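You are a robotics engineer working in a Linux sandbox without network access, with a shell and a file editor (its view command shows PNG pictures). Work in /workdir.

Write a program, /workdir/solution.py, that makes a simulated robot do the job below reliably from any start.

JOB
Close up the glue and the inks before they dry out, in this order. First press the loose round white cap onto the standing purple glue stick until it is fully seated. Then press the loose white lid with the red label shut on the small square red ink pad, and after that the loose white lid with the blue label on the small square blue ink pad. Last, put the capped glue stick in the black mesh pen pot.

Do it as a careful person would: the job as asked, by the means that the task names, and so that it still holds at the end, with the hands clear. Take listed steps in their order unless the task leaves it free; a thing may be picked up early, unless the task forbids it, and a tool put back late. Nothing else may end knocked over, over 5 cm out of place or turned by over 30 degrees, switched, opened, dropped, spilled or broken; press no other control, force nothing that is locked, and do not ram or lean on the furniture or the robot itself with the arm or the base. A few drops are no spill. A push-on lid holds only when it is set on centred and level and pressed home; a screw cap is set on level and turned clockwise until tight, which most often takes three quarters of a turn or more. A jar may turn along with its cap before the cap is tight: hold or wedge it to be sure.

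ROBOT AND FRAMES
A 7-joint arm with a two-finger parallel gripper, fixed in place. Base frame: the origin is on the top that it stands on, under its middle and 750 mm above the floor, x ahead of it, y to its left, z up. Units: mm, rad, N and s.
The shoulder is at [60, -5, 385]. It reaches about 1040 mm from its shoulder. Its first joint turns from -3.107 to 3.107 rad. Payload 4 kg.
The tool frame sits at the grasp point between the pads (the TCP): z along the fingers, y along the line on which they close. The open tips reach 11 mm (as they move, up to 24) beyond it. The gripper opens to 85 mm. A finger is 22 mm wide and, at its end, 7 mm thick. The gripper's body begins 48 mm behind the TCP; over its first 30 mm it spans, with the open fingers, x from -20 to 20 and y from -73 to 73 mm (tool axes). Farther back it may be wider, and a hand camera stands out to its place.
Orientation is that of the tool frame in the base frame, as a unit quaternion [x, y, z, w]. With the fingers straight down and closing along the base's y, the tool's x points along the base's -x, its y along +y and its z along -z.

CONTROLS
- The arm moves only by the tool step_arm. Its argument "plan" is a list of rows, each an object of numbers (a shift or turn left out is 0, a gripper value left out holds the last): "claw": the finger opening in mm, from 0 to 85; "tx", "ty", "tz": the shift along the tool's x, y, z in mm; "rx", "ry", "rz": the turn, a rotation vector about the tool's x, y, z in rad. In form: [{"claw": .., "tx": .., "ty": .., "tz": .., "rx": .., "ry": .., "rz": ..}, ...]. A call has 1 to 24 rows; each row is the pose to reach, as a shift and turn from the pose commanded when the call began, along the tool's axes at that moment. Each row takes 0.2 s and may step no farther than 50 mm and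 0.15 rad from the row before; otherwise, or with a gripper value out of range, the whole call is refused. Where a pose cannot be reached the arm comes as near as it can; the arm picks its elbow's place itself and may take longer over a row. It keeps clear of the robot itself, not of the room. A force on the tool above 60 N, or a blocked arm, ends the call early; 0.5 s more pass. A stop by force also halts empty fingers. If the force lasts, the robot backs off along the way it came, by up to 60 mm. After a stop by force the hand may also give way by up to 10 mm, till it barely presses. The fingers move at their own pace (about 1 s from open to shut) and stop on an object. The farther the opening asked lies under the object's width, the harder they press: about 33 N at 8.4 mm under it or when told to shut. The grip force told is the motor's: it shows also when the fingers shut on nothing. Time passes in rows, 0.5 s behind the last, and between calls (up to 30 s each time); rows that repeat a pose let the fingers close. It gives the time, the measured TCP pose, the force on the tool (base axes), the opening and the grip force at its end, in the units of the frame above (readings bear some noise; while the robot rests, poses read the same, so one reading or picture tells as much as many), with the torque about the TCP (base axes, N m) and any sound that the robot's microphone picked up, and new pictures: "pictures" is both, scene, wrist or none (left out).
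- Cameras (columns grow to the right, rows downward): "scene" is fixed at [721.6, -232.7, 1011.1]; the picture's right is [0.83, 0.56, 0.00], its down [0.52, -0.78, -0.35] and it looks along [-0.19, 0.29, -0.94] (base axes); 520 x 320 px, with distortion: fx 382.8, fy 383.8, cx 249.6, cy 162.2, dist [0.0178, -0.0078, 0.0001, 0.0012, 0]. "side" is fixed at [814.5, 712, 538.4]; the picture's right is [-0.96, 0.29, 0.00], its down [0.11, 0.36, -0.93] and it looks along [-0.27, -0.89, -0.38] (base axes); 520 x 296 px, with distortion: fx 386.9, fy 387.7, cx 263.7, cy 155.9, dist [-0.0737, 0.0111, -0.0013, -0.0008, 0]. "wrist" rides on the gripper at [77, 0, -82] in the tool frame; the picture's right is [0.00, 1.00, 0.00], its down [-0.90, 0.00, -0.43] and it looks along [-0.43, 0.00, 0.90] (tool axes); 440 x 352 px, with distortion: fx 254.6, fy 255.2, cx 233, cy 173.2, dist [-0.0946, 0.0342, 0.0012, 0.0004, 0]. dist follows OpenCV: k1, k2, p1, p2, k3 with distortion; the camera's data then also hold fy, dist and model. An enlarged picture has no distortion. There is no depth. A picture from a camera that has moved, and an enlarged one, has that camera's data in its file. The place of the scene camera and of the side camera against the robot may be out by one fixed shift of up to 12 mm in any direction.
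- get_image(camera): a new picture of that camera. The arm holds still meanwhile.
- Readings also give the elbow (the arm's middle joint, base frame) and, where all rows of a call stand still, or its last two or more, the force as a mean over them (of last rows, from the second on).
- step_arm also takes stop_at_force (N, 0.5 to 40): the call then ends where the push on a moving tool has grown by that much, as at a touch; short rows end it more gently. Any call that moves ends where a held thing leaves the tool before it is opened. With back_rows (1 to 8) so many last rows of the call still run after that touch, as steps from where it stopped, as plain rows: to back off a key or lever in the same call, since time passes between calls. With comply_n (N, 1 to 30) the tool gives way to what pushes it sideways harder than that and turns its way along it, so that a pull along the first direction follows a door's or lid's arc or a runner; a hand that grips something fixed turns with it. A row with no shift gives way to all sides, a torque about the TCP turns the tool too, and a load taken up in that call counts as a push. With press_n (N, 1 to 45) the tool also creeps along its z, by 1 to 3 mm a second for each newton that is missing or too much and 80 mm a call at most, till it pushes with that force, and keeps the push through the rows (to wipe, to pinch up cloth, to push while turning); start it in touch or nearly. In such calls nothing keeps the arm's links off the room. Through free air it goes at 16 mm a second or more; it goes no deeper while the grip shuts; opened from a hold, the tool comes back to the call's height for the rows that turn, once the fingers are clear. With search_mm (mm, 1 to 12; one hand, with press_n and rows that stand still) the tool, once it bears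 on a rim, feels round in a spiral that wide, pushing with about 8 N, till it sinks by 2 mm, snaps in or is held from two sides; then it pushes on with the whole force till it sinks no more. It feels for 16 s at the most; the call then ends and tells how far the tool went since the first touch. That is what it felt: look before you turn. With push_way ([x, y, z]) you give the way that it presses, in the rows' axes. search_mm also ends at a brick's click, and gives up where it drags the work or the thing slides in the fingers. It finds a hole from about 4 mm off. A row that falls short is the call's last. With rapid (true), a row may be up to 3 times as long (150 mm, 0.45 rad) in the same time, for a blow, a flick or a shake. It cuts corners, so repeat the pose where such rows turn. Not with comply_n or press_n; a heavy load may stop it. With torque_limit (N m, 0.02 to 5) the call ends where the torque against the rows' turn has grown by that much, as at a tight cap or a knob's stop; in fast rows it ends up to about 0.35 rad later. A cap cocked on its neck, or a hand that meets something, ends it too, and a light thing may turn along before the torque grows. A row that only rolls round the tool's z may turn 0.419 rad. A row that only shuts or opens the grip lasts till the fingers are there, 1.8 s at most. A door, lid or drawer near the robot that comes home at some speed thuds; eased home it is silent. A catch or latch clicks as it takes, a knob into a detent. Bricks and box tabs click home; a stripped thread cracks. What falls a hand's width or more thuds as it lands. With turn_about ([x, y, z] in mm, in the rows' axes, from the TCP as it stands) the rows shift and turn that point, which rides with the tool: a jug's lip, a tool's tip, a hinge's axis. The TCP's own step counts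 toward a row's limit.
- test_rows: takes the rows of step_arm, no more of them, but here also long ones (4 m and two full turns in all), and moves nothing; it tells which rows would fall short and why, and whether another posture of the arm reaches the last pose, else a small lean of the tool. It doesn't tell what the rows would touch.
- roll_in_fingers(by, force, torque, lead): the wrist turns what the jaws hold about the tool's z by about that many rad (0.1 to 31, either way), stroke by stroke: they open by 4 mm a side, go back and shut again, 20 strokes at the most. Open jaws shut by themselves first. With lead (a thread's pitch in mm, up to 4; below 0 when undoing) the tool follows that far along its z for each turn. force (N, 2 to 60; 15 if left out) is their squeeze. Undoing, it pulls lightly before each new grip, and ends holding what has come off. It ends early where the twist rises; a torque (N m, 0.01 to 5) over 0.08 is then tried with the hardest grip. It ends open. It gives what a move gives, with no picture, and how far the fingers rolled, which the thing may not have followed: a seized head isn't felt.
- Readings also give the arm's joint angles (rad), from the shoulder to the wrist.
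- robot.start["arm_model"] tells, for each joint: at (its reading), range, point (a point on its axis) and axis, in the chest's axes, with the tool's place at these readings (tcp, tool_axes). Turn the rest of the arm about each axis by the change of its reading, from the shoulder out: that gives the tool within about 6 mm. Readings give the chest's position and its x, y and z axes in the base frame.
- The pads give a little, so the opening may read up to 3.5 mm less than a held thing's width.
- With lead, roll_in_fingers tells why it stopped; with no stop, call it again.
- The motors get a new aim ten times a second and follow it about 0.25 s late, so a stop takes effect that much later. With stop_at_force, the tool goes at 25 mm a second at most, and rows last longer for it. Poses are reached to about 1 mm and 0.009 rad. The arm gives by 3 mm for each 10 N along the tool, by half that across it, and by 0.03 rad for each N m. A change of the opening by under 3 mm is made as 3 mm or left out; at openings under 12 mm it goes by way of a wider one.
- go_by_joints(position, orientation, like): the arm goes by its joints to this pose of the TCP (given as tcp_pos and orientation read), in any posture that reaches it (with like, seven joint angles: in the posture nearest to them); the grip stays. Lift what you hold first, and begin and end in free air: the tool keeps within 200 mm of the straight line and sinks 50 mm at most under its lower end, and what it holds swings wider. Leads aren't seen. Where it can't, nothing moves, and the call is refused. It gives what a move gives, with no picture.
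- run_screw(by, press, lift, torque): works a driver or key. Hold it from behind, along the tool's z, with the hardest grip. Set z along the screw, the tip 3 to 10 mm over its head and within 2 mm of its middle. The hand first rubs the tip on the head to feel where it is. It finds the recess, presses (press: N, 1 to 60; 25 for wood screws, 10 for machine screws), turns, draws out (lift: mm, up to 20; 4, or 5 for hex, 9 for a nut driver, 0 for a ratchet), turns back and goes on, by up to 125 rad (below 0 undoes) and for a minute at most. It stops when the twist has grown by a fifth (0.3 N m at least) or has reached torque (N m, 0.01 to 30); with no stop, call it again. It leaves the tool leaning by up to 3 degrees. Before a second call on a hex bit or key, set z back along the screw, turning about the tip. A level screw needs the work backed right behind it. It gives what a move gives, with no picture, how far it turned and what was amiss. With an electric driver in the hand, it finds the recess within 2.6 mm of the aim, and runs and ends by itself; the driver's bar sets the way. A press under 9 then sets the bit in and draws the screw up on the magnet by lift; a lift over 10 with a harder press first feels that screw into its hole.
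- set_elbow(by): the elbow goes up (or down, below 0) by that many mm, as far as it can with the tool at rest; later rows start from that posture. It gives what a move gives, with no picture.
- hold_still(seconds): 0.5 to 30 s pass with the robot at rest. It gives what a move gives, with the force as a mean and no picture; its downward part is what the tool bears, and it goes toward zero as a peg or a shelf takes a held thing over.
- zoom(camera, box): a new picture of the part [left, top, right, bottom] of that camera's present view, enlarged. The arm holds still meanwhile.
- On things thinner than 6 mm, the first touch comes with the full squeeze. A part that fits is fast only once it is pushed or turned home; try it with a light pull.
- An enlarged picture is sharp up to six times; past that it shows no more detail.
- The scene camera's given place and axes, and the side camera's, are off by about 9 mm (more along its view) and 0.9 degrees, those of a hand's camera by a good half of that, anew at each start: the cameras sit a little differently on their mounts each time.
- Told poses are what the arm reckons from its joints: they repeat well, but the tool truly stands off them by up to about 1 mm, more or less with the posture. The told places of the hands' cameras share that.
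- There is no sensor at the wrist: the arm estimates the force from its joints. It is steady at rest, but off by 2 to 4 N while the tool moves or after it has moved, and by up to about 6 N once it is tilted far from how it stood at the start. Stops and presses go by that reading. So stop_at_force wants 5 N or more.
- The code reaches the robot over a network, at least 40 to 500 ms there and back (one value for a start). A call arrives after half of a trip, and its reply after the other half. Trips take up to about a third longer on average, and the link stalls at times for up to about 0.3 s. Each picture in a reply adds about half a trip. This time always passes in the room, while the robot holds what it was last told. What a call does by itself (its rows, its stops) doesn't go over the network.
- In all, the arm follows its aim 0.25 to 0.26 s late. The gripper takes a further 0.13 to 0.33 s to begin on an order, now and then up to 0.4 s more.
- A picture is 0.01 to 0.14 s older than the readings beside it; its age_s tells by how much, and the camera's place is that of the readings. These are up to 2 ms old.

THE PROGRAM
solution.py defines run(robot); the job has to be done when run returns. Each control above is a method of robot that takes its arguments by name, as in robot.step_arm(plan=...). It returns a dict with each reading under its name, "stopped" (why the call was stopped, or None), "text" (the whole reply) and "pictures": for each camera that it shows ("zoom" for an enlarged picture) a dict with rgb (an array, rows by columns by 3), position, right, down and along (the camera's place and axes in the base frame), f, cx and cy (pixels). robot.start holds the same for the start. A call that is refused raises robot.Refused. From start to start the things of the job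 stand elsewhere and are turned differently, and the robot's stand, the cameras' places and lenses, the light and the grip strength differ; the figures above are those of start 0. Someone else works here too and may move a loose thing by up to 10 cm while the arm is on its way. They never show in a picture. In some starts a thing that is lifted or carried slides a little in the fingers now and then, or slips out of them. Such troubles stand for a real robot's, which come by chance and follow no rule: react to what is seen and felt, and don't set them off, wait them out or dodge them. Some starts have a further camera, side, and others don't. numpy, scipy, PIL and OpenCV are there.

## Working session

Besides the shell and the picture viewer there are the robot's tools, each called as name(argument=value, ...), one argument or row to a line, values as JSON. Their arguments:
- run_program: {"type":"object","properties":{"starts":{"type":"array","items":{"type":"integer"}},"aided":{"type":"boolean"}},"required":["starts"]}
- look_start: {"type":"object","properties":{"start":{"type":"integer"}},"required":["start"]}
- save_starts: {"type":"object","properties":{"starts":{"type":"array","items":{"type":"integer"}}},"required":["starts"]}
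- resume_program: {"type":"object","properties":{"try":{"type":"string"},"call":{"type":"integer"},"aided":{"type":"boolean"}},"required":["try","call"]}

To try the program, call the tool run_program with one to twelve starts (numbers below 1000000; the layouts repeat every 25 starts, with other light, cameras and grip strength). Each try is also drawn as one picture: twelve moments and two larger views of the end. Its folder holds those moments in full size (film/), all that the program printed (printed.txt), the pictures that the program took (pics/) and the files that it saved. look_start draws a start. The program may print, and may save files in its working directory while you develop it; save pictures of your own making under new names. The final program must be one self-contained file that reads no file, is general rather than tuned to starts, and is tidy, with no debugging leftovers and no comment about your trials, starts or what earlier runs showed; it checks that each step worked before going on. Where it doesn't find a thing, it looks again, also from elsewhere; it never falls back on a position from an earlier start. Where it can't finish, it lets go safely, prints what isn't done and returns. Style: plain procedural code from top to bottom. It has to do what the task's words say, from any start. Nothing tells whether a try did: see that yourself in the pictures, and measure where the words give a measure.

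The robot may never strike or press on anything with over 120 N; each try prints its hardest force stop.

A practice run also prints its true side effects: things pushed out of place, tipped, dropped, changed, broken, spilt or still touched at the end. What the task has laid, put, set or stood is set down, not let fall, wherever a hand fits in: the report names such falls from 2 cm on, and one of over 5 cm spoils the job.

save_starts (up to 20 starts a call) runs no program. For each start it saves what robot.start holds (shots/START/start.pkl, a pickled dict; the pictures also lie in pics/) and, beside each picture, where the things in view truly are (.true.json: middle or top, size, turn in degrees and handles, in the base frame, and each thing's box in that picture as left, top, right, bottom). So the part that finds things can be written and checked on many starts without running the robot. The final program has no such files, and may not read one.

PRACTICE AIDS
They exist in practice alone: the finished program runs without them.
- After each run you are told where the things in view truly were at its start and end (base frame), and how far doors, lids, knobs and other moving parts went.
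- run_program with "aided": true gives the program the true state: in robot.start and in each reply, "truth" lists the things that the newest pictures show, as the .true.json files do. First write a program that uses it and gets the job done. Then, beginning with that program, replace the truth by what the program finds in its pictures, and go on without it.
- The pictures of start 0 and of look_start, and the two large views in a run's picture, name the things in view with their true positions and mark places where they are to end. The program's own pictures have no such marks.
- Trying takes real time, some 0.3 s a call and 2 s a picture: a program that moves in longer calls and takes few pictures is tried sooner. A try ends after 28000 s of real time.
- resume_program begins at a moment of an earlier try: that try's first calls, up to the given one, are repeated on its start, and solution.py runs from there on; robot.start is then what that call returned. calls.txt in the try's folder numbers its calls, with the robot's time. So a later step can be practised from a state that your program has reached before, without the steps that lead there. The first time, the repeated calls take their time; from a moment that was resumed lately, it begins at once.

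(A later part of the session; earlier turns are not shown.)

View /workdir/runs/009_start6/film.png

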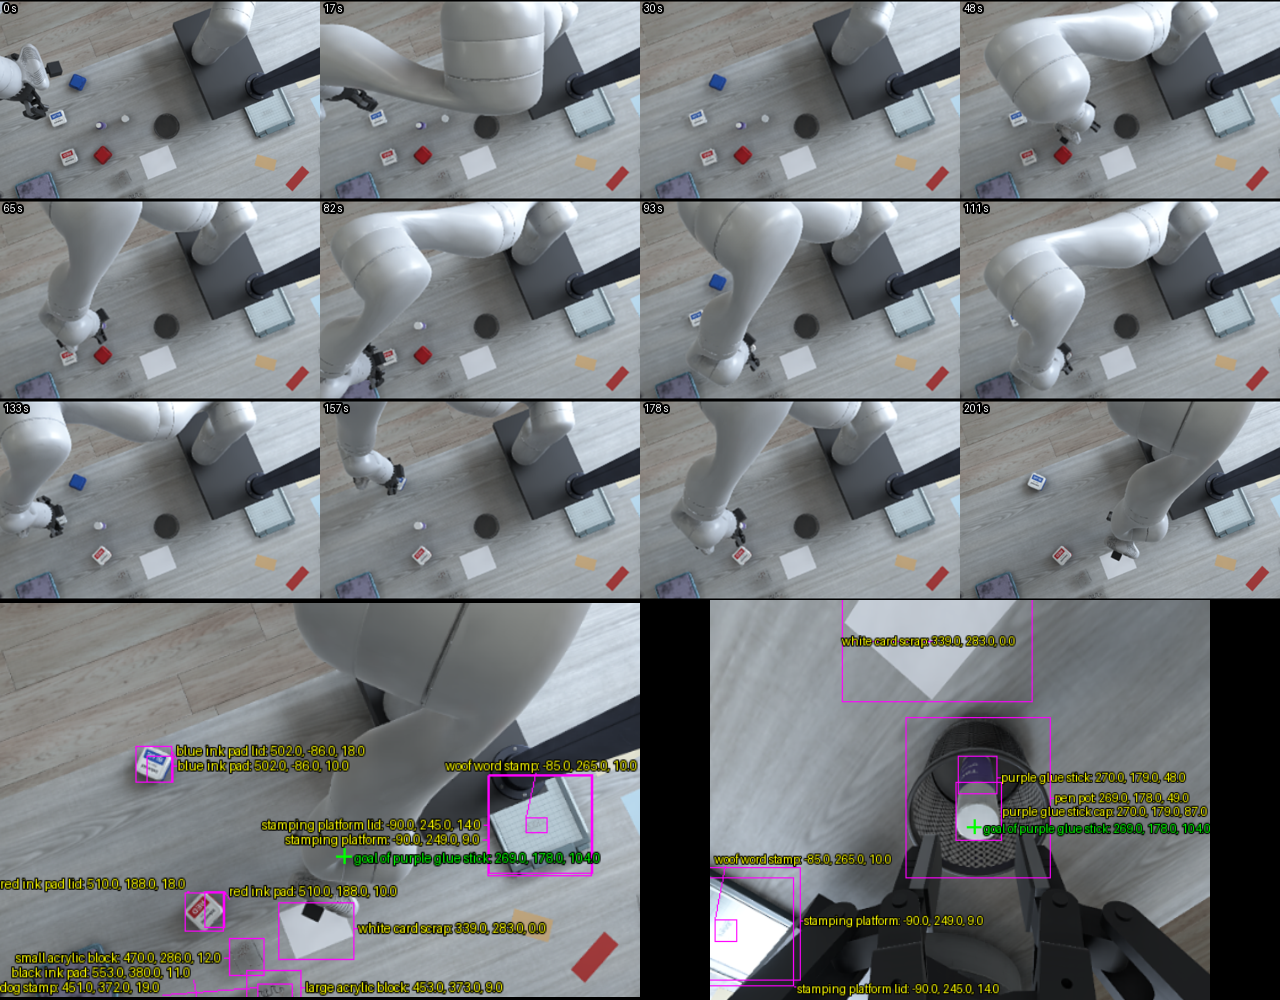

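run_program(
  starts=[0,1,2,3,4,5],
)

```text
start 0: the program ran to its end; ended at 243 s after 217 calls; force stops 0; side effects: none; picture: runs/010_start0/film.png
truly, at the start (base frame, mm): purple glue stick middle [795.0, -148.0, 44.0], turned -34.0 degrees; red ink pad middle [604.0, -189.0, 10.0], turned 32.0 degrees; blue ink pad middle [539.0, -6.0, 10.0], turned 17.0 degrees; pen pot middle [902.0, -34.0, 49.0], turned 132.0 degrees; blue ink pad lid middle [440.0, -10.0, 6.0], turned 180.0 degrees
truly, at the end (base frame, mm): purple glue stick middle [797.0, -149.0, 44.0], turned -33.0 degrees; red ink pad middle [603.0, -189.0, 10.0], turned 33.0 degrees; blue ink pad middle [540.0, -5.0, 10.0], turned 16.0 degrees; pen pot middle [902.0, -34.0, 49.0], turned 132.0 degrees; purple glue stick cap middle [797.0, -149.0, 83.0], turned -178.0 degrees; white card scrap middle [710.0, -283.0, 0.0], its own corners [[765.0, -242.0, 0.0], [657.0, -241.0, 0.0], [656.0, -325.0, 0.0], [764.0, -326.0, 0.0]], 100% lying open; red ink pad lid middle [603.0, -189.0, 18.0], turned 123.0 degrees; small acrylic block middle [580.0, -286.0, 12.0], turned -175.0 degrees; blue ink pad lid middle [540.0, -5.0, 18.0], turned -163.0 degrees; dog stamp middle [598.0, -372.0, 19.0], turned 180.0 degrees; large acrylic block middle [597.0, -373.0, 9.0], turned 0.0 degrees; black ink pad middle [496.0, -380.0, 11.0], turned 161.0 degrees; black ink pad lid middle [496.0, -380.0, 6.0], turned 161.0 degrees; brown ink pad lid middle [762.0, -522.0, 18.0], turned -147.0 degrees; brown ink pad middle [762.0, -522.0, 10.0], turned -147.0 degrees; stamping platform lid middle [1140.0, -245.0, 14.0], turned to -0.3 degrees (shut 0.0, open 180.0)
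truly, parts that move: stamping platform lid turns from 0 (shut) to 180 (open) degrees: -0.3 at the start, -0.3 to -0.3 on the way, -0.3 at the end; stamp case lid turns from 0 (shut) to 178 (open) degrees: -0 at the start, -0 to -0 on the way, -0 at the end
sure pot wrist 0.60 [ 9.0084e+02 -3.4380e+01  3.5000e-01] [-0.  0. -0.]
   wide capped stick 0.20 [ 7.975e+02 -1.487e+02 -1.000e-01]
   measure capped stick wrist 0.39 [ 7.9745e+02 -1.4967e+02  6.0000e-01] [-0.1 -0.1 -0. ]
   plan capped stick 8.05 ((array([-2.28795101e-18,  4.36332313e-01,  0.00000000e+00]), np.float64(2.4271122322706478e-17)), 25)
   measure capped stick wrist 0.00 [ 7.9694e+02 -1.4904e+02  6.5000e-01] [-0.1  0.   0. ]
   wide pot 0.64 [901.4 -34.5   0. ]
   measure pot wrist 0.59 [ 9.0078e+02 -3.4670e+01  2.2000e-01] [-0. -0. -0.]
   wide capped stick 0.03 [ 797.5 -153.3    0. ]
   tile capped stick 0.19 [ 333.5 -187.     0. ]
   measure capped stick scene 0.10 [ 3.3627e+02 -1.8794e+02  2.0000e-02] [0. 0. 0.]
   tile capped stick 0.16 [ 124.5 -345.9    0. ]
   measure capped stick scene 0.10 [ 1.2516e+02 -3.4606e+02 -1.0000e-02] [ 0.1 -0.  -0. ]
   tile capped stick 0.14 [ 258.6 -187.4    0. ]
   measure capped stick scene 0.06 [ 2.5850e+02 -1.8742e+02  3.0000e-02] [-0. -0.  0.]
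   tile capped stick 0.78 [ 8.117e+02 -1.538e+02  1.000e-01]
   measure capped stick side 0.76 [ 8.1146e+02 -1.5162e+02  6.4000e-01] [ 0.1 -0.2 -0. ]
   wide capped stick 0.27 [ 7.977e+02 -1.482e+02  1.000e-01]
   measure capped stick wrist 0.49 [ 7.9683e+02 -1.4926e+02  6.3000e-01] [-0.2  0.   0. ]
   plan capped stick 8.03 ((array([ 1.70070364e-17,  4.36332313e-01, -0.00000000e+00]), np.float64(-1.391308959207939e-17)), 25)
   measure capped stick wrist 0.00 [ 796.94 -149.18    0.85] [-0.2  0.   0. ]
   wide pot 0.61 [901.6 -34.7   0. ]
   measure pot wrist 0.65 [ 9.0101e+02 -3.4380e+01  2.9000e-01] [-0. -0.  0.]
   wide capped stick 0.18 [ 7.972e+02 -1.484e+02 -1.000e-01]
   measure capped stick wrist 0.39 [ 7.9701e+02 -1.4922e+02  4.6000e-01] [-0.1 -0.  -0. ]
   plan capped stick 7.98 ((array([-8.25494220e-18,  4.36332313e-01,  0.00000000e+00]), np.float64(3.084950890155597e-17)), 25)
   measure capped stick wrist 0.00 [ 7.9669e+02 -1.4908e+02  4.6000e-01] [-0.1  0.1  0. ]
   wide pot 0.60 [901.2 -34.4   0. ]
   measure pot wrist 0.59 [ 9.0058e+02 -3.4630e+01  1.4000e-01] [-0. -0. -0.]
   wide capped stick 0.19 [ 7.973e+02 -1.485e+02 -1.000e-01]
   measure capped stick wrist 0.40 [ 7.9689e+02 -1.4922e+02  4.8000e-01] [-0.1 -0.  -0. ]
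   plan capped stick 7.98 ((array([-5.86555845e-18,  4.36332313e-01,  0.00000000e+00]), np.float64(1.923330352649035e-17)), 25)
   measure capped stick wrist 0.00 [ 7.9669e+02 -1.4913e+02  7.8000e-01] [-0.1  0.   0. ]
pot False

start 1: the program ran to its end; ended at 297 s after 258 calls; force stops 0; side effects: none; picture: runs/010_start1/film.png
truly, at the start (base frame, mm): purple glue stick middle [485.0, 590.0, 44.0], turned -40.0 degrees; red ink pad middle [325.0, 229.0, 10.0], turned 13.0 degrees; blue ink pad middle [396.0, 467.0, 10.0], turned 52.0 degrees; pen pot middle [630.0, 593.0, 49.0], turned 136.0 degrees; small acrylic block middle [471.0, 137.0, 12.0], turned -130.0 degrees; dog stamp middle [545.0, 89.0, 19.0], turned -135.0 degrees; large acrylic block middle [544.0, 87.0, 9.0], turned 45.0 degrees; black ink pad middle [478.0, 12.0, 11.0], turned -154.0 degrees; white card scrap middle [561.0, 232.0, 0.0], its own corners [[570.0, 299.0, 0.0], [493.0, 223.0, 0.0], [552.0, 164.0, 0.0], [629.0, 240.0, 0.0]], 100% lying open; purple glue stick cap middle [396.0, 325.0, 15.0], turned -135.0 degrees; black ink pad lid middle [478.0, 12.0, 6.0], turned -154.0 degrees; red ink pad lid middle [269.0, 127.0, 6.0], turned -135.0 degrees; paw stamp middle [642.0, -41.0, 19.0], turned -135.0 degrees; square acrylic block middle [641.0, -40.0, 9.0], turned 45.0 degrees; blue ink pad lid middle [177.0, 233.0, 6.0], turned -135.0 degrees; bone stamp middle [366.0, -115.0, 6.0], turned -135.0 degrees
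truly, at the end (base frame, mm): purple glue stick middle [629.0, 593.0, 48.0], turned -54.0 degrees; red ink pad middle [325.0, 229.0, 10.0], turned 13.0 degrees; blue ink pad middle [396.0, 467.0, 10.0], turned 52.0 degrees; pen pot middle [630.0, 593.0, 49.0], turned 136.0 degrees; purple glue stick cap middle [629.0, 593.0, 87.0], turned -132.0 degrees; stamping platform lid middle [838.0, 562.0, 14.0], turned to -0.3 degrees (shut 0.0, open 180.0); blue ink pad lid middle [396.0, 467.0, 18.0], turned -128.0 degrees; stamping platform middle [841.0, 559.0, 9.0], turned -135.0 degrees; woof word stamp middle [849.0, 545.0, 10.0], turned 45.0 degrees; white card scrap middle [561.0, 232.0, 0.0], its own corners [[570.0, 299.0, 0.0], [493.0, 223.0, 0.0], [552.0, 164.0, 0.0], [629.0, 240.0, 0.0]], 100% lying open; kraft card offcut middle [909.0, 378.0, 0.0], its own corners [[941.0, 402.0, 0.0], [871.0, 394.0, 0.0], [876.0, 354.0, 0.0], [946.0, 363.0, 0.0]], 100% lying open; cream card middle [933.0, 735.0, 0.0], its own corners [[940.0, 799.0, 0.0], [871.0, 720.0, 0.0], [927.0, 671.0, 0.0], [996.0, 751.0, 0.0]], 100% lying open
truly, parts that move: stamping platform lid turns from 0 (shut) to 180 (open) degrees: -0.3 at the start, -0.3 to -0.3 on the way, -0.3 at the end; stamp case lid turns from 0 (shut) to 178 (open) degrees: -0 at the start, -0 to -0 on the way, -0 at the end
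asure capped stick side 0.46 [510.52 565.89   0.65] [ 0. -0.  0.]
   wide capped stick 0.14 [489.1 590.8   0. ]
   measure capped stick wrist 0.49 [4.8806e+02 5.9338e+02 1.4000e-01] [ 0.2 -0.1 -0. ]
   plan capped stick 7.39 ((array([-1.04199952e-17,  4.36332313e-01,  0.00000000e+00]), np.float64(-2.604124889041674e-17)), 25)
   measure capped stick wrist 0.00 [ 4.8813e+02  5.9292e+02 -8.0000e-02] [ 0.2 -0.1 -0. ]
   wide pot 0.65 [6.296e+02 5.939e+02 1.000e-01]
   measure pot wrist 0.66 [ 6.2974e+02  5.9277e+02 -1.4000e-01] [-0.  0.  0.]
   wide capped stick 0.11 [4.869e+02 5.963e+02 1.000e-01]
   measure capped stick wrist 0.62 [4.8800e+02 5.9333e+02 2.1000e-01] [ 0.2 -0.1 -0. ]
   plan capped stick 7.37 ((array([ 0.11370581,  0.42125631, -0.        ]), np.float64(-0.26363795592444655)), 25)
   measure capped stick wrist 0.00 [ 4.8783e+02  5.9280e+02 -4.0000e-02] [ 0.2 -0.1 -0. ]
   wide pot 0.66 [6.295e+02 5.937e+02 1.000e-01]
   measure pot wrist 0.65 [ 6.2960e+02  5.9312e+02 -1.7000e-01] [-0.  0.  0.]
   wide capped stick 0.09 [485.4 597.1   0. ]
   tile capped stick 0.23 [504.2 579.8  -0. ]
   measure capped stick scene 0.30 [ 5.0450e+02  5.7973e+02 -1.6000e-01] [0.3 0.  0. ]
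   tile capped stick 0.19 [196.5  -7.5  -0. ]
   measure capped stick scene 0.04 [200.43  -4.98  -0.  ] [-0. -0. -0.]
   tile capped stick 0.14 [238.9 -44.5   0. ]
   measure capped stick scene 0.02 [ 2.3882e+02 -4.4350e+01  1.0000e-02] [0. 0. 0.]
   tile capped stick 0.66 [5.105e+02 5.654e+02 2.000e-01]
   measure capped stick side 0.46 [510.58 565.88   0.6 ] [0. 0. 0.]
   wide capped stick 0.11 [486.1 597.7   0. ]
   measure capped stick wrist 0.50 [4.8815e+02 5.9340e+02 2.4000e-01] [ 0.2 -0.1  0. ]
   plan capped stick 7.37 ((array([-1.66611303e-17,  4.36332313e-01,  0.00000000e+00]), np.float64(2.153467979179651e-18)), 25)
   measure capped stick wrist 0.94 [ 4.8804e+02  5.9305e+02 -1.9000e-01] [ 0.2 -0.1  0. ]
   measure pot wrist 0.35 [ 6.2857e+02  5.9299e+02 -3.5000e-01] [ 0. -0. -0.]
   wide pot 0.62 [629.4 593.9   0. ]
   measure pot wrist 0.67 [ 6.2952e+02  5.9310e+02 -1.6000e-01] [-0.  0. -0.]
   measure pot wrist 0.34 [6.2827e+02 5.9250e+02 2.3000e-01] [ 0. -0. -0.]
   wide pot 0.60 [629.6 593.9   0. ]
   measure pot wrist 0.60 [ 6.2957e+02  5.9308e+02 -5.0000e-02] [-0.  0. -0.]
   measure pot wrist 0.39 [628.93 592.83  -0.79] [ 0. -0.  0.]
   grip capped stick 0.82 [-0.18 -0.46  0.26] [-0.3 -0.4 -0. ] 24.8
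   lowered [0.87 0.43 0.9 ] [-1.6  0.2  6.1]  None
pot True

start 2: the program ran to its end; ended at 258 s after 168 calls; force stops 0; side effects: none; picture: runs/010_start2/film.png
truly, at the start (base frame, mm): purple glue stick middle [372.0, 45.0, 44.0], turned -101.0 degrees; red ink pad middle [977.0, 95.0, 10.0], turned -171.0 degrees; blue ink pad middle [793.0, -97.0, 10.0], turned 120.0 degrees; pen pot middle [280.0, 45.0, 49.0], turned -40.0 degrees; kraft card offcut middle [240.0, 425.0, 0.0], its own corners [[200.0, 431.0, 0.0], [255.0, 388.0, 0.0], [280.0, 419.0, 0.0], [225.0, 462.0, 0.0]], 100% lying open; brown ink pad lid middle [538.0, 522.0, 18.0], turned 33.0 degrees; brown ink pad middle [538.0, 522.0, 10.0], turned 33.0 degrees; red marker middle [425.0, 623.0, 6.0], turned 93.0 degrees; gift box roof middle [240.0, 651.0, 69.0], turned to -0.0 degrees (shut 0.0, open 200.0); white card scrap middle [589.0, 283.0, 0.0], its own corners [[535.0, 241.0, 0.0], [643.0, 241.0, 0.0], [644.0, 325.0, 0.0], [536.0, 325.0, 0.0]], 100% lying open; red marker cap middle [483.0, 628.0, 7.0], turned 93.0 degrees; woof word stamp middle [165.0, 265.0, 10.0], turned 180.0 degrees; brown marker middle [431.0, 655.0, 6.0], turned 86.0 degrees; stamping platform lid middle [160.0, 245.0, 14.0], turned to -0.3 degrees (shut 0.0, open 180.0); gold ink pad lid middle [628.0, 556.0, 18.0], turned -21.0 degrees; brown marker cap middle [489.0, 653.0, 7.0], turned 86.0 degrees
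truly, at the end (base frame, mm): purple glue stick middle [279.0, 44.0, 48.0], turned -102.0 degrees; red ink pad middle [983.0, 97.0, 10.0], turned -170.0 degrees; blue ink pad middle [796.0, -97.0, 10.0], turned 120.0 degrees; pen pot middle [280.0, 45.0, 49.0], turned -40.0 degrees; purple glue stick cap middle [279.0, 44.0, 87.0], turned -3.0 degrees; stamping platform lid middle [160.0, 245.0, 14.0], turned to -0.3 degrees (shut 0.0, open 180.0); stamping platform middle [160.0, 249.0, 9.0], turned 0.0 degrees; woof word stamp middle [165.0, 265.0, 10.0], turned 180.0 degrees; cream card middle [-30.0, 190.0, 0.0], its own corners [[-80.0, 149.0, 0.0], [25.0, 157.0, 0.0], [20.0, 231.0, 0.0], [-85.0, 223.0, 0.0]], 100% lying open; white card scrap middle [589.0, 283.0, 0.0], its own corners [[535.0, 241.0, 0.0], [643.0, 241.0, 0.0], [644.0, 325.0, 0.0], [536.0, 325.0, 0.0]], 100% lying open; kraft card offcut middle [240.0, 425.0, 0.0], its own corners [[200.0, 431.0, 0.0], [255.0, 388.0, 0.0], [280.0, 419.0, 0.0], [225.0, 462.0, 0.0]], 100% lying open
truly, parts that move: gift box roof turns from 0 (shut) to 200 (open) degrees: -0 at the start, -0 to -0 on the way, -0 at the end; stamping platform lid turns from 0 (shut) to 180 (open) degrees: -0.3 at the start, -0.3 to -0.3 on the way, -0.3 at the end; stamp case lid turns from 0 (shut) to 178 (open) degrees: -0 at the start, -0 to -0 on the way, -0 at the end
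lue lid 0.77 [859.9   9.6  -0. ]
   measure blue lid wrist 0.89 [8.5932e+02 9.4400e+00 1.4000e-01] [-0.  0. -0.]
   plan blue lid 2.95 ((array([-0.00422434,  0.34904029,  0.        ]), np.float64(0.012102148177339152)), 50)
   measure blue lid wrist 0.87 [8.5942e+02 9.5500e+00 9.0000e-02] [-0.  0. -0.]
   measure blue pad wrist 0.78 [ 7.9246e+02 -9.7390e+01  1.9000e-01] [-0.1  0.1 30.3]
   grip blue lid 0.87 [ 0.35 -0.05  0.08] [ 0.   0.1 -0.2] 50.0
   lowered [0.2  0.3  1.64] [ 0.4  0.  -0.3]  stopped in row 3: the force on the tool changed by as much as was asked; the commanded pose now lies on the row's line, as far along as the tool got
   measure blue lid wrist 0.89 [793.18 -97.45  13.65] [-0.2 -0.3 30.3]
   touch [0.16 0.1  0.07] [-0.6 -0.3  0.5] 
   press [ 0.5 -0.3 -0.2] [-0.9  1.2  2.6]  None
   press [ 0.5 -0.3 -0.4] [-1.4  0.8  6. ]  None
   press [ 0.6  0.  -0.6] [-2.1  0.1  9.2]  None
   press [ 0.5  0.  -1.6] [-4.   0.6 12.7] heard: snap None
   press [ 0.7  0.  -1.6] [-4.8  1.2 15.7] heard: snap None
   press [ 1.2  0.1 -1.5] [-4.1  1.  18.1] heard: snap None
   press [ 1.4  0.  -1.6] [-5.3  1.6 21.8] heard: snap None
   press [ 1.6  0.1 -1.6] [-5.2  1.4 25.2] heard: snap None
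   press [ 1.7  0.1 -1.6] [-4.7  1.3 27.9] heard: snap None
   press [ 2.   0.  -1.6] [-2.9  0.8 30.3] heard: snap None
   press [ 2.   0.  -1.6] [-3.   1.3 32.6] heard: snap None
   press [ 2.   0.  -1.6] [-1.3  1.4 34.9] heard: snap None
   press [ 2.   0.1 -0.9] [-1.8  0.6  3.1] heard: snap stopped in row 2: the arm was blocked; the commanded pose is now the measured one
   measure blue lid wrist 0.88 [795.4  -97.25  12.92] [-0.2 -0.2 30.4]
   sounds heard: snap
blue True
   wide pot 0.57 [ 2.815e+02  4.540e+01 -1.000e-01]
   measure pot wrist 0.52 [2.799e+02 4.519e+01 1.300e-01] [0.  0.1 0. ]
   wide capped stick 0.43 [370.3  44.1  -0. ]
   measure capped stick wrist 0.58 [3.7025e+02 4.3720e+01 2.6000e-01] [-0.1  0.1  0. ]
   plan capped stick 5.97 ((array([-6.60875981e-18, -1.74532925e-01,  0.00000000e+00]), np.float64(-4.489546282882373e-17)), 25)
   measure capped stick wrist 0.68 [370.57  44.09   0.61] [-0.1  0.1  0. ]
   measure pot wrist 0.58 [2.7856e+02 4.3810e+01 6.0000e-02] [ 0. -0. -0.]
   grip capped stick 0.77 [ 0.57 -0.07  0.13] [ 0.1 -0.1 -0. ] 24.8
   lowered [ 0.37 -0.14  0.76] [0.  0.  1.6]  stopped in row 24: the force on the tool changed by as much as was asked; the commanded pose now lies on the row's line, as far along as the tool got
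pot True

start 3: the program ran to its end; ended at 193 s after 172 calls; force stops 0; side effects: none; picture: runs/010_start3/film.png
truly, at the start (base frame, mm): purple glue stick middle [787.0, 84.0, 44.0], turned -33.0 degrees; red ink pad middle [437.0, 40.0, 10.0], turned -168.0 degrees; blue ink pad middle [563.0, 108.0, 10.0], turned 103.0 degrees; pen pot middle [798.0, -384.0, 49.0], turned 129.0 degrees; blue ink pad lid middle [340.0, -10.0, 6.0], turned 180.0 degrees; purple glue stick cap middle [560.0, -100.0, 15.0], turned 180.0 degrees
truly, at the end (base frame, mm): purple glue stick middle [789.0, 84.0, 44.0], turned -33.0 degrees; red ink pad middle [437.0, 40.0, 10.0], turned -168.0 degrees; blue ink pad middle [564.0, 107.0, 10.0], turned 103.0 degrees; pen pot middle [798.0, -384.0, 49.0], turned 129.0 degrees; purple glue stick cap middle [789.0, 84.0, 83.0], turned -164.0 degrees; blue ink pad lid middle [564.0, 107.0, 18.0], turned -167.0 degrees; red ink pad lid middle [437.0, 40.0, 18.0], turned -167.0 degrees
truly, parts that move: stamping platform lid turns from 0 (shut) to 180 (open) degrees: -0.3 at the start, -0.3 to -0.3 on the way, -0.3 at the end; stamp case lid turns from 0 (shut) to 178 (open) degrees: -0 at the start, -0 to -0 on the way, -0 at the end
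] [-0.4  0.9 17.1] heard: snap None
   press [ 0.7  0.1 -1.7] [-1.1  0.8 22.9] heard: snap None
   press [ 0.7  0.2 -1.7] [-0.8 -0.2 29.8] heard: snap None
   press [ 0.9  0.1 -1.8] [-1.9 -0.5 36.8] heard: snap None
   press [ 1.   0.1 -1.8] [-2.  -0.2 44.1] heard: snap None
   press [ 1.1  0.1 -1.8] [-2.1 -0.4 50.7] heard: snap None
   measure red lid wrist 0.73 [437.55  39.87  12.45] [   0.2    0.3 -167.5]
   sounds heard: snap
red True
   wide blue pad 0.59 [ 5.64e+02  1.09e+02 -1.00e-01]
   measure blue pad wrist 0.71 [ 5.6340e+02  1.0824e+02 -1.8000e-01] [-0.   0.  12.9]
   wide blue lid 0.67 [ 3.41e+02 -9.50e+00 -1.00e-01]
   measure blue lid wrist 0.85 [ 3.4046e+02 -9.7900e+00  1.8000e-01] [   0.   -0. -180.]
   plan blue lid 0.39 ((array([0., 0., 0.]), np.float64(-0.03542426553232589)), 50)
   measure blue lid wrist 0.83 [ 3.4017e+02 -9.9000e+00 -2.5000e-01] [ 1.0e-01 -0.0e+00 -1.8e+02]
   measure blue pad wrist 0.62 [ 5.6324e+02  1.0774e+02 -1.3000e-01] [-0.   0.  12.8]
   grip blue lid 0.66 [ 0.26 -0.01  0.24] [-0.1  0.1  0.1] 50.0
   line up [ 0.92 -0.55  0.01]
   line up [0.12 0.45 0.31]
   lowered [ 0.18 -0.85  0.99] [ 1.3 -2.6  1.7]  stopped in row 3: the force on the tool changed by as much as was asked; the commanded pose now lies on the row's line, as far along as the tool got
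   measure blue lid wrist 0.68 [563.42 107.87  13.12] [ 2.00e-01 -1.00e-01 -1.67e+02]
   touch [-0.4   0.32 -0.15] [-0.4 -0.7  0.7] 
   press [ 0.4  0.1 -0.2] [-1.5  1.4  5.2]  None
   press [ 1.2 -0.2 -0.3] [-2.4  1.4 10.9]  None
   press [ 0.9 -0.1 -1.5] [-2.6  0.2 13.8] heard: snap None
   press [ 0.9 -0.1 -1.5] [-2.5  0.3 18.5] heard: snap None
   press [ 1.   0.  -1.6] [-3.5  0.1 22.4] heard: snap None
   press [ 1.1  0.  -1.6] [-3.9 -0.7 27.8] heard: snap None
   press [ 1.3  0.1 -1.7] [-4.6 -0.6 33.1] heard: snap None
   press [ 1.4  0.2 -1.7] [-4.7 -1.5 38.1] heard: snap None
   press [ 1.4  0.3 -1.6] [-4.5 -0.7 43. ] heard: snap None
   press [ 1.6  0.3 -1.6] [-5.  -0.3 48.2] heard: snap None
   measure blue lid wrist 0.74 [564.02 107.79  12.11] [ 3.000e-01 -1.000e-01 -1.672e+02]
   sounds heard: snap
blue True
   wide pot 0.73 [ 798.1 -383.7    0. ]
   measure pot wrist 0.63 [ 7.9728e+02 -3.8281e+02 -1.9000e-01] [-0.  0.  0.]
   wide capped stick 0.03 [792.6  78.7  -0. ]
   tile capped stick 0.50 [764.8  89.7  -0. ]
   measure capped stick scene 0.50 [ 7.644e+02  8.872e+01 -5.000e-02] [ 0.2  0.2 -0. ]
   wide capped stick 0.08 [789.4  87.9   0. ]
pot False

start 4: the program ran to its end; ended at 283 s after 196 calls; force stops 0; side effects: none; picture: runs/010_start4/film.png
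truly, at the start (base frame, mm): purple glue stick middle [658.0, 334.0, 44.0], turned 66.0 degrees; red ink pad middle [345.0, 410.0, 10.0], turned 119.0 degrees; blue ink pad middle [222.0, 437.0, 10.0], turned -93.0 degrees; pen pot middle [662.0, 607.0, 49.0], turned -92.0 degrees
truly, at the end (base frame, mm): purple glue stick middle [662.0, 608.0, 48.0], turned 81.0 degrees; red ink pad middle [345.0, 409.0, 10.0], turned 119.0 degrees; blue ink pad middle [222.0, 438.0, 10.0], turned -93.0 degrees; pen pot middle [662.0, 607.0, 49.0], turned -92.0 degrees; purple glue stick cap middle [662.0, 608.0, 87.0], turned -129.0 degrees; stamping platform lid middle [837.0, 563.0, 14.0], turned to -0.3 degrees (shut 0.0, open 180.0); stamping platform middle [841.0, 559.0, 9.0], turned -135.0 degrees; woof word stamp middle [849.0, 545.0, 10.0], turned 45.0 degrees; cream card middle [933.0, 736.0, 0.0], its own corners [[940.0, 799.0, 0.0], [871.0, 720.0, 0.0], [927.0, 672.0, 0.0], [996.0, 751.0, 0.0]], 100% lying open; red ink pad lid middle [345.0, 409.0, 18.0], turned -151.0 degrees; kraft card offcut middle [909.0, 378.0, 0.0], its own corners [[941.0, 403.0, 0.0], [871.0, 394.0, 0.0], [876.0, 354.0, 0.0], [946.0, 363.0, 0.0]], 100% lying open; white card scrap middle [561.0, 232.0, 0.0], its own corners [[570.0, 300.0, 0.0], [493.0, 224.0, 0.0], [552.0, 164.0, 0.0], [629.0, 240.0, 0.0]], 100% lying open
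truly, parts that move: stamping platform lid turns from 0 (shut) to 180 (open) degrees: -0.3 at the start, -0.3 to -0.3 on the way, -0.3 at the end; stamp case lid turns from 0 (shut) to 178 (open) degrees: -0 at the start, -0 to -0 on the way, -0 at the end; mister pump head slides from 0 (shut) to 5 (open) mm: -0 at the start, -0 to -0 on the way, -0 at the end; heat tool switch slides from 0 (shut) to 14 (open) mm: 0 at the start, 0 to 0 on the way, 0 at the end
[-1.000e-01 -1.000e-01 -1.349e+02]
   measure blue pad wrist 0.75 [2.2155e+02 4.3640e+02 3.9000e-01] [-0.1  0.  -2.7]
   grip blue lid 0.73 [-0.36 -0.06 -0.22] [-0.1  0.1  0.3] 50.0
   lowered [ 0.39 -0.44  0.98] [-0.3 -0.7  1.1]  stopped in row 3: the force on the tool changed by as much as was asked; the commanded pose now lies on the row's line, as far along as the tool got
   measure blue lid wrist 0.67 [221.46 436.5   14.06] [ -0.2  -0.  -92.6]
   line up [-0.02  0.92  0.29]
   touch [ 0.12 -1.12 -0.89] [-0.5  0.   2.1] 
   press [ 0.1  0.4 -0.3] [-1.1 -0.6  6.4]  None
   press [ 0.2  0.9 -0.5] [-0.7 -1.6 12.4]  None
   press [ 0.   0.7 -1.8] [-0.6 -2.2 16.3] heard: snap None
   press [ 0.   0.8 -1.9] [-1.4 -3.4 22.4] heard: snap None
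   press [ 0.1  1.  -1.9] [-2.5 -3.  26.1] heard: snap None
   press [ 0.1  1.1 -2. ] [-1.7 -3.3 31.5] heard: snap None
   press [ 0.3  1.4 -1.6] [-2.  -3.6 37.2] heard: snap None
   press [ 0.4  1.6 -1.6] [-2.5 -3.9 42.8] heard: snap None
   press [ 0.5  1.7 -1.7] [-2.8 -2.9 48. ] heard: snap None
   measure blue lid wrist 0.81 [221.7  437.35  13.04] [ -0.2  -0.  -92.5]
   sounds heard: snap
blue True
   wide pot 0.52 [6.609e+02 6.058e+02 1.000e-01]
   measure pot wrist 0.56 [ 6.5958e+02  6.0549e+02 -3.7000e-01] [-0.  0. -0.]
   wide capped stick 0.09 [6.623e+02 3.295e+02 1.000e-01]
   tile capped stick 0.38 [671.5 309.7  -0. ]
   measure capped stick side 0.25 [6.7050e+02 3.1166e+02 1.0000e-01] [-0.   0.1 -0. ]
   tile capped stick 0.20 [ 2.307e+02  1.240e+01 -2.000e-01]
   measure capped stick side 0.09 [ 2.2549e+02  1.7550e+01 -6.0000e-02] [-0. -0.  0.]
   tile capped stick 0.19 [ 2.007e+02 -2.484e+02  2.000e-01]
   measure capped stick side 0.10 [ 1.9924e+02 -2.6868e+02 -1.2000e-01] [-0. -0. -0.]
   tile capped stick 0.36 [656.4 344.8   0. ]
   measure capped stick scene 0.43 [6.5668e+02 3.4541e+02 1.0000e-01] [0.2 0.1 0. ]
   wide capped stick 0.11 [6.623e+02 3.308e+02 1.000e-01]
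   measure capped stick wrist 0.47 [6.5814e+02 3.3271e+02 4.4000e-01] [-0.2  0.1  0. ]
   plan capped stick 8.45 ((array([-6.85109954e-18,  5.23598776e-01,  0.00000000e+00]), np.float64(4.518034176605607e-17)), 25)
   measure capped stick wrist 0.89 [6.5791e+02 3.3294e+02 1.0000e-01] [-0.2  0.1  0. ]
   measure pot wrist 0.39 [ 6.6114e+02  6.0718e+02 -1.1000e-01] [-0.1  0.   0. ]
   grip capped stick 0.56 [ 0.18 -0.06  0.33] [-0.   0.3  0. ] 25.2
   line up [-0.19  0.46 -0.49]
   lowered [-0.01  0.44  0.49] [-0.3 -1.3  3.4]  None
pot True

start 5: the program ran to its end; ended at 194 s after 274 calls; force stops 0; side effects: none; picture: runs/010_start5/film.png
truly, at the start (base frame, mm): purple glue stick middle [864.0, 92.0, 44.0], turned 4.0 degrees; red ink pad middle [571.0, -182.0, 10.0], turned -70.0 degrees; blue ink pad middle [568.0, -79.0, 10.0], turned -114.0 degrees; pen pot middle [820.0, 20.0, 49.0], turned -1.0 degrees; black ink pad middle [496.0, -380.0, 11.0], turned 161.0 degrees; black ink pad lid middle [496.0, -380.0, 6.0], turned 161.0 degrees; small acrylic block middle [580.0, -286.0, 12.0], turned -175.0 degrees; dog stamp middle [598.0, -372.0, 19.0], turned 180.0 degrees; red ink pad lid middle [430.0, -150.0, 6.0], turned 180.0 degrees; bone stamp middle [327.0, -390.0, 6.0], turned 180.0 degrees; large acrylic block middle [597.0, -373.0, 9.0], turned 0.0 degrees; stamp case lid middle [285.0, -369.0, 16.0], turned to -0.0 degrees (shut 0.0, open 178.0); bowl stamp middle [285.0, -344.0, 6.0], turned 180.0 degrees; stamp scrubbing pad middle [290.0, -220.0, 7.0], turned 180.0 degrees; stamp case middle [285.0, -367.0, 5.0], turned 180.0 degrees; mister pump head middle [125.0, -350.0, 111.0], slid to -0.0 (shut 0.0,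 open 5.0)
truly, at the end (base frame, mm): purple glue stick middle [865.0, 92.0, 44.0], turned 4.0 degrees; red ink pad middle [572.0, -183.0, 10.0], turned -70.0 degrees; blue ink pad middle [569.0, -80.0, 10.0], turned -114.0 degrees; pen pot middle [820.0, 20.0, 49.0], turned -1.0 degrees; blue ink pad lid middle [569.0, -80.0, 18.0], turned 156.0 degrees; red ink pad lid middle [572.0, -183.0, 18.0], turned -159.0 degrees; stamp scrubbing pad middle [290.0, -220.0, 7.0], turned 180.0 degrees
truly, parts that move: stamp case lid turns from 0 (shut) to 178 (open) degrees: -0 at the start, -0 to -0 on the way, -0 at the end; mister pump head slides from 0 (shut) to 5 (open) mm: -0 at the start, -0 to -0 on the way, -0 at the end; stamping platform lid turns from 0 (shut) to 180 (open) degrees: -0.3 at the start, -0.3 to -0.3 on the way, -0.3 at the end
.1 -0.1 15.8]  None
   press [ 1.3 -0.2 -0.9] [ 0.9 -0.2 18.8]  None
   press [ 1.5  0.  -1.5] [ 0.1  0.2 23.2] heard: snap None
   press [ 1.5  0.  -1.6] [ 0.1 -0.4 28. ] heard: snap None
   press [ 1.5  0.  -1.6] [-0.8  0.3 33.3] heard: snap None
   press [ 1.5  0.  -1.6] [-0.9  0.1 38.4] heard: snap None
   press [ 1.5 -0.1 -1.7] [-0.4  1.2 43.3] heard: snap None
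   press [ 1.4 -0.2 -1.7] [-0.4  0.8 48.1] heard: snap None
   measure blue lid wrist 0.81 [569.12 -79.88  12.54] [-0.000e+00  1.000e-01  1.557e+02]
   sounds heard: snap
blue True
   tile pot 0.35 [821.2  52.1  -0. ]
   measure pot scene 0.34 [8.2194e+02 5.4200e+01 4.0000e-02] [ 0.1 -0.1  0. ]
   tile pot 0.12 [ 540.7 -106.5    0. ]
   measure pot scene 0.03 [ 542.26 -106.05   -0.  ] [-0.  0.  0.]
   tile pot 0.31 [ 8.228e+02  3.180e+01 -1.000e-01]
   measure pot side 0.24 [ 8.2151e+02  3.3260e+01 -1.3000e-01] [-0. -0.  0.]
   tile pot 0.19 [ 6.096e+02 -5.766e+02  2.000e-01]
   measure pot side 0.06 [ 6.1141e+02 -5.7445e+02  1.4000e-01] [ 0. -0. -0.]
   tile pot 0.13 [ 524.  -589.3    0. ]
   measure pot side 0.06 [ 5.2371e+02 -5.9425e+02  1.0000e-01] [-0. -0.  0.]
   tile pot 0.35 [821.2  52.1  -0. ]
   measure pot scene 0.25 [ 8.2004e+02  5.1820e+01 -5.0000e-02] [ 0.  0. -0.]
   tile pot 0.15 [ 114.7 -301.7   -0. ]
   measure pot scene 0.06 [ 1.1350e+02 -3.0035e+02  2.0000e-02] [-0.  0. -0.]
   tile pot 0.33 [ 8.228e+02  3.160e+01 -1.000e-01]
   measure pot side 0.25 [ 8.2156e+02  3.3200e+01 -1.6000e-01] [-0. -0.  0.]
   tile pot 0.11 [ 1.345e+02 -7.803e+02 -1.000e-01]
   measure pot side 0.04 [ 1.3283e+02 -7.7100e+02 -1.1000e-01] [-0.  0. -0.]
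   tile pot 0.35 [821.2  52.1  -0. ]
   measure pot scene 0.26 [ 8.2001e+02  5.1740e+01 -7.0000e-02] [-0.  0.  0.]
   tile pot 0.33 [ 8.229e+02  3.150e+01 -1.000e-01]
   measure pot side 0.25 [ 8.2161e+02  3.3110e+01 -1.8000e-01] [-0. -0.  0.]
   tile pot 0.35 [821.2  52.1  -0. ]
   measure pot scene 0.26 [ 8.2003e+02  5.1790e+01 -5.0000e-02] [ 0.  0. -0.]
   tile pot 0.11 [311.8 177.7  -0. ]
   measure pot scene 0.08 [3.1533e+02 1.8114e+02 3.0000e-02] [-0.  0. -0.]
   tile pot 0.32 [ 8.228e+02  3.160e+01 -1.000e-01]
   measure pot side 0.24 [ 8.2155e+02  3.3150e+01 -1.7000e-01] [-0. -0.  0.]
   tile pot 0.11 [ 1.020e+02 -7.654e+02 -2.000e-01]
   measure pot side 0.07 [ 1.1061e+02 -7.6203e+02 -1.1000e-01] [0. 0. 0.]
   tile pot 0.25 [8.223e+02 2.070e+01 1.000e-01]
   measure pot wrist 0.16 [8.2223e+02 1.8330e+01 1.3000e-01] [-0.   0.1  0. ]
pot False
```

```bash
cd /workdir && for s in 0 1 2 3 4 5; do echo "== $s"; grep -E "^(cap|red|blue|pot|hand|The)|plan|lowered|grip |sounds" runs/010_start$s/printed.txt | cut -c1-130 | uniq | head -30; done; head -30 runs/010_start5/calls.txt; ls runs/010_start5/pics | head
```

```text
== 0
hand camera: support 0.96 [ 83.11   0.27 -91.41]
   plan cap 1.36 ((array([-3.56338073e-18,  1.74532925e-01,  0.00000000e+00]), np.float64(-4.106098511051448e-18)), 25)
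   grip cap 0.67 [-0.23  0.09  0.2 ] [ 0.  -0.1  0. ] 24.8
   lowered [ 1.33 -0.54 14.47] [ 2.3 -0.9  0. ]  stopped in row 5: the force on the tool changed by as much as was asked; the comm
   grip cap 0.70 [-0.29  0.08  0.05] [ 0.1  1.2 -0. ] 24.8
   lowered [ 1.17  0.98 14.57] [ 0.7  0.8 -0.1]  stopped in row 5: the force on the tool changed by as much as was asked; the comm
   grip cap 0.67 [-0.05 -0.03 -0.03] [-0.1  0.1 -0. ] 24.8
   lowered [0.75 0.19 0.78] [-0.2  0.8  8.5]  None
   sounds heard: snap
cap True
   plan red lid 0.31 ((array([0., 0., 0.]), np.float64(-0.387311155881661)), 50)
   grip red lid 0.64 [-0.2  -0.05 -0.15] [ 0.1  0.1 -0.3] 50.0
   lowered [0.47 0.15 1.62] [-1.1  0.   1.3]  stopped in row 3: the force on the tool changed by as much as was asked; the command
   sounds heard: snap
red True
   plan blue lid 0.05 ((array([0., 0., 0.]), np.float64(-0.028338228388462998)), 50)
   grip blue lid 0.67 [-0.15  0.01 -0.17] [-0.  -0.   0.1] 50.0
   lowered [0.72 0.37 1.41] [ 1.9 -0.9  2.2]  stopped in row 3: the force on the tool changed by as much as was asked; the command
   sounds heard: snap
blue True
   plan capped stick 8.05 ((array([-2.28795101e-18,  4.36332313e-01,  0.00000000e+00]), np.float64(2.4271122322706478e-17)), 25)
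   plan capped stick 8.03 ((array([ 1.70070364e-17,  4.36332313e-01, -0.00000000e+00]), np.float64(-1.391308959207939e-17)), 25)
   plan capped stick 7.98 ((array([-8.25494220e-18,  4.36332313e-01,  0.00000000e+00]), np.float64(3.084950890155597e-17)), 25)
   plan capped stick 7.98 ((array([-5.86555845e-18,  4.36332313e-01,  0.00000000e+00]), np.float64(1.923330352649035e-17)), 25)
pot False
== 1
hand camera: support 0.98 [ 72.2    0.49 -72.08]
   plan cap 0.69 ((array([-3.19049480e-18,  8.72664626e-02,  0.00000000e+00]), np.float64(-2.1604755002966835e-17)), 25)
   grip cap 0.88 [-0.15 -0.04  0.72] [-0.1 -0.1 -0. ] 25.2
   lowered [ 0.76  0.86 13.68] [-0.4  0.1 -0.7]  stopped in row 5: the force on the tool changed by as much as was asked; the comm
   grip cap 0.86 [ 0.02 -0.02  0.  ] [-0. -0.  0.] 25.2
   lowered [ 0.45  0.56 13.6 ] [-1.6 -0.2 -0.2]  stopped in row 5: the force on the tool changed by as much as was asked; the comm
   grip cap 0.87 [-0.02 -0.01 -0.02] [-0.  0. -0.] 25.2
   lowered [1.19 1.26 1.55] [-1.4 -1.5  6.5]  None
   sounds heard: snap
cap True
   plan red lid 1.51 ((array([-0.0403728 , -0.16979923,  0.        ]), np.float64(-0.23343332237588404)), 50)
   grip red lid 0.71 [0.23 0.02 0.36] [ 0.   0.1 -0.1] 50.0
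   lowered [-0.42  0.02  1.77] [ 0.9 -0.3  2.1]  stopped in row 3: the force on the tool changed by as much as was asked; the comm
   sounds heard: snap
red True
   plan blue lid 1.12 ((array([ 0.02751795, -0.08281424,  0.        ]), np.float64(0.3208069501700214)), 50)
   grip blue lid 0.78 [0.31 0.04 0.36] [ 0.  0. -0.] 50.0
   lowered [0.04 0.41 1.36] [ 0.  -0.7  1.2]  stopped in row 3: the force on the tool changed by as much as was asked; the command
   sounds heard: snap
blue True
   plan capped stick 7.39 ((array([-1.04199952e-17,  4.36332313e-01,  0.00000000e+00]), np.float64(-2.604124889041674e-17)), 25)
   plan capped stick 7.37 ((array([ 0.11370581,  0.42125631, -0.        ]), np.float64(-0.26363795592444655)), 25)
   plan capped stick 7.37 ((array([-1.66611303e-17,  4.36332313e-01,  0.00000000e+00]), np.float64(2.153467979179651e-18)), 25)
   grip capped stick 0.82 [-0.18 -0.46  0.26] [-0.3 -0.4 -0. ] 24.8
   lowered [0.87 0.43 0.9 ] [-1.6  0.2  6.1]  None
pot True
== 2
hand camera: support 0.99 [ 77.15  -0.56 -87.77]
   plan cap 0.0 ((array([0., 0., 0.]), np.float64(-9.545146958204704e-18)), 25)
   grip cap 0.81 [0.51 0.05 0.29] [ 0.1 -0.1 -0. ] 24.8
   lowered [-0.29 -0.42  1.77] [-0.4 -0.1  2.7]  stopped in row 6: the force on the tool changed by as much as was asked; the comm
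   sounds heard: snap
cap True
   plan red lid 7.08 ((array([-0.14400198,  0.772084  ,  0.        ]), np.float64(0.1843921435691485)), 50)
   grip red lid 0.88 [ 0.68  0.01 -0.14] [-0.1 -0.6  0.1] 50.0
   lowered [1.7  0.76 0.87] [-2.  -1.4  4.8]  None
   sounds heard: snap
red True
   plan blue lid 2.95 ((array([-0.00422434,  0.34904029,  0.        ]), np.float64(0.012102148177339152)), 50)
   grip blue lid 0.87 [ 0.35 -0.05  0.08] [ 0.   0.1 -0.2] 50.0
   lowered [0.2  0.3  1.64] [ 0.4  0.  -0.3]  stopped in row 3: the force on the tool changed by as much as was asked; the command
   sounds heard: snap
blue True
   plan capped stick 5.97 ((array([-6.60875981e-18, -1.74532925e-01,  0.00000000e+00]), np.float64(-4.489546282882373e-17)), 25)
   grip capped stick 0.77 [ 0.57 -0.07  0.13] [ 0.1 -0.1 -0. ] 24.8
   lowered [ 0.37 -0.14  0.76] [0.  0.  1.6]  stopped in row 24: the force on the tool changed by as much as was asked; the comman
pot True
== 3
hand camera: support 0.95 [ 81.43   1.53 -88.61]
   plan cap 0.84 ((array([-2.62288475e-18,  8.72664626e-02,  0.00000000e+00]), np.float64(6.85614521082412e-17)), 25)
   grip cap 0.32 [ 1.86 -0.42  6.65] [ 1.8  8.7 -0. ] 24.9
   lowered [ 0.82  0.18 13.43] [ 0.2  0.7 -0.1]  stopped in row 5: the force on the tool changed by as much as was asked; the comm
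   grip cap 0.32 [-0.42  0.05  0.18] [-0.1 -0.2 -0. ] 24.9
   lowered [-0.2  -0.36  0.6 ] [ 0.3 -2.4  0.7]  stopped in row 6: the force on the tool changed by as much as was asked; the comm
   sounds heard: snap
cap True
   plan red lid 0.14 ((array([0., 0., 0.]), np.float64(-0.5067033905780274)), 50)
   grip red lid 0.59 [ 0.05 -0.01  0.17] [-0.1  0.1 -0. ] 50.0
   lowered [0.12 0.22 1.24] [ 1.6 -1.6  1.2]  stopped in row 3: the force on the tool changed by as much as was asked; the command
   sounds heard: snap
red True
   plan blue lid 0.39 ((array([0., 0., 0.]), np.float64(-0.03542426553232589)), 50)
   grip blue lid 0.66 [ 0.26 -0.01  0.24] [-0.1  0.1  0.1] 50.0
   lowered [ 0.18 -0.85  0.99] [ 1.3 -2.6  1.7]  stopped in row 3: the force on the tool changed by as much as was asked; the comm
   sounds heard: snap
blue True
pot False
== 4
hand camera: support 0.76 [ 77.85   3.44 -80.56]
   plan cap 0.01 ((array([0., 0., 0.]), np.float64(1.2231898876235096e-17)), 25)
   grip cap 0.38 [3.13 2.74 8.7 ] [-10.7  11.    0. ] 25.2
   lowered [1.   0.04 1.16] [-2.4 -1.3  7.5]  None
   sounds heard: snap
cap True
   plan red lid 1.49 ((array([-0.04118825, -0.16960327,  0.        ]), np.float64(-0.23823854658462779)), 50)
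   grip red lid 0.61 [-0.38  0.01 -0.29] [ 0.   0.2 -0. ] 50.0
   lowered [ 0.34 -0.5   1.76] [-0.7 -0.5  2.3]  stopped in row 3: the force on the tool changed by as much as was asked; the comm
   sounds heard: snap
red True
   plan blue lid 1.08 ((array([ 0.02741032, -0.08284992,  0.        ]), np.float64(0.3195075806565829)), 50)
   grip blue lid 0.73 [-0.36 -0.06 -0.22] [-0.1  0.1  0.3] 50.0
   lowered [ 0.39 -0.44  0.98] [-0.3 -0.7  1.1]  stopped in row 3: the force on the tool changed by as much as was asked; the comm
   sounds heard: snap
blue True
   plan capped stick 8.45 ((array([-6.85109954e-18,  5.23598776e-01,  0.00000000e+00]), np.float64(4.518034176605607e-17)), 25)
   grip capped stick 0.56 [ 0.18 -0.06  0.33] [-0.   0.3  0. ] 25.2
   lowered [-0.01  0.44  0.49] [-0.3 -1.3  3.4]  None
pot True
== 5
hand camera: support 0.98 [ 75.2   -0.99 -90.47]
   plan cap 2.72 ((array([-2.7833609e-18,  3.4906585e-01,  0.0000000e+00]), np.float64(-1.7510764209549775e-17)), 25)
   grip cap 0.84 [-0.19  0.02 -0.23] [-0.  -0.1 -0. ] 24.9
   lowered [ 1.17 -0.13 -0.19] [-0.7 -1.2  4.7]  None
   sounds heard: snap
cap True
   plan red lid 0.33 ((array([0., 0., 0.]), np.float64(-0.3848977691016749)), 50)
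   grip red lid 0.70 [ 0.63  0.01 -3.67] [0.1 0.9 0.1] 49.9
   lowered [-0.1  -0.25  1.73] [-1.3 -1.3  0.9]  stopped in row 3: the force on the tool changed by as much as was asked; the comm
   sounds heard: snap
red True
   plan blue lid 0.04 ((array([0., 0., 0.]), np.float64(-0.026219356186845965)), 50)
   grip blue lid 0.68 [ 0.44 -0.01  0.01] [ 0.   0.  -0.3] 49.9
   lowered [0.92 0.14 0.96] [0.6 0.2 0. ]  stopped in row 3: the force on the tool changed by as much as was asked; the commanded 
   sounds heard: snap
blue True
pot False
1 2.8 s step_arm
2 4.5 s step_arm
3 5.6 s hold_still
4 5.7 s zoom
5 7.3 s step_arm
6 8.4 s hold_still
7 8.4 s zoom
8 8.5 s zoom
9 8.7 s zoom
10 8.8 s zoom
11 8.9 s zoom
12 9.0 s zoom
13 11.2 s zoom
14 12.0 s zoom
15 13.6 s zoom
16 14.3 s zoom
17 16.4 s zoom
18 17.1 s zoom
19 17.5 s zoom
20 17.7 s zoom
21 17.8 s zoom
22 17.9 s zoom
23 18.0 s zoom
24 18.4 s zoom
25 18.5 s zoom
26 21.0 s step_arm
27 21.1 s zoom
28 21.2 s zoom
29 21.3 s zoom
30 21.4 s zoom
000_scene.json
000_scene.png
000_side.json
000_side.png
000_wrist.json
000_wrist.png
005_zoom.json
005_zoom.png
008_zoom.json
008_zoom.png
```

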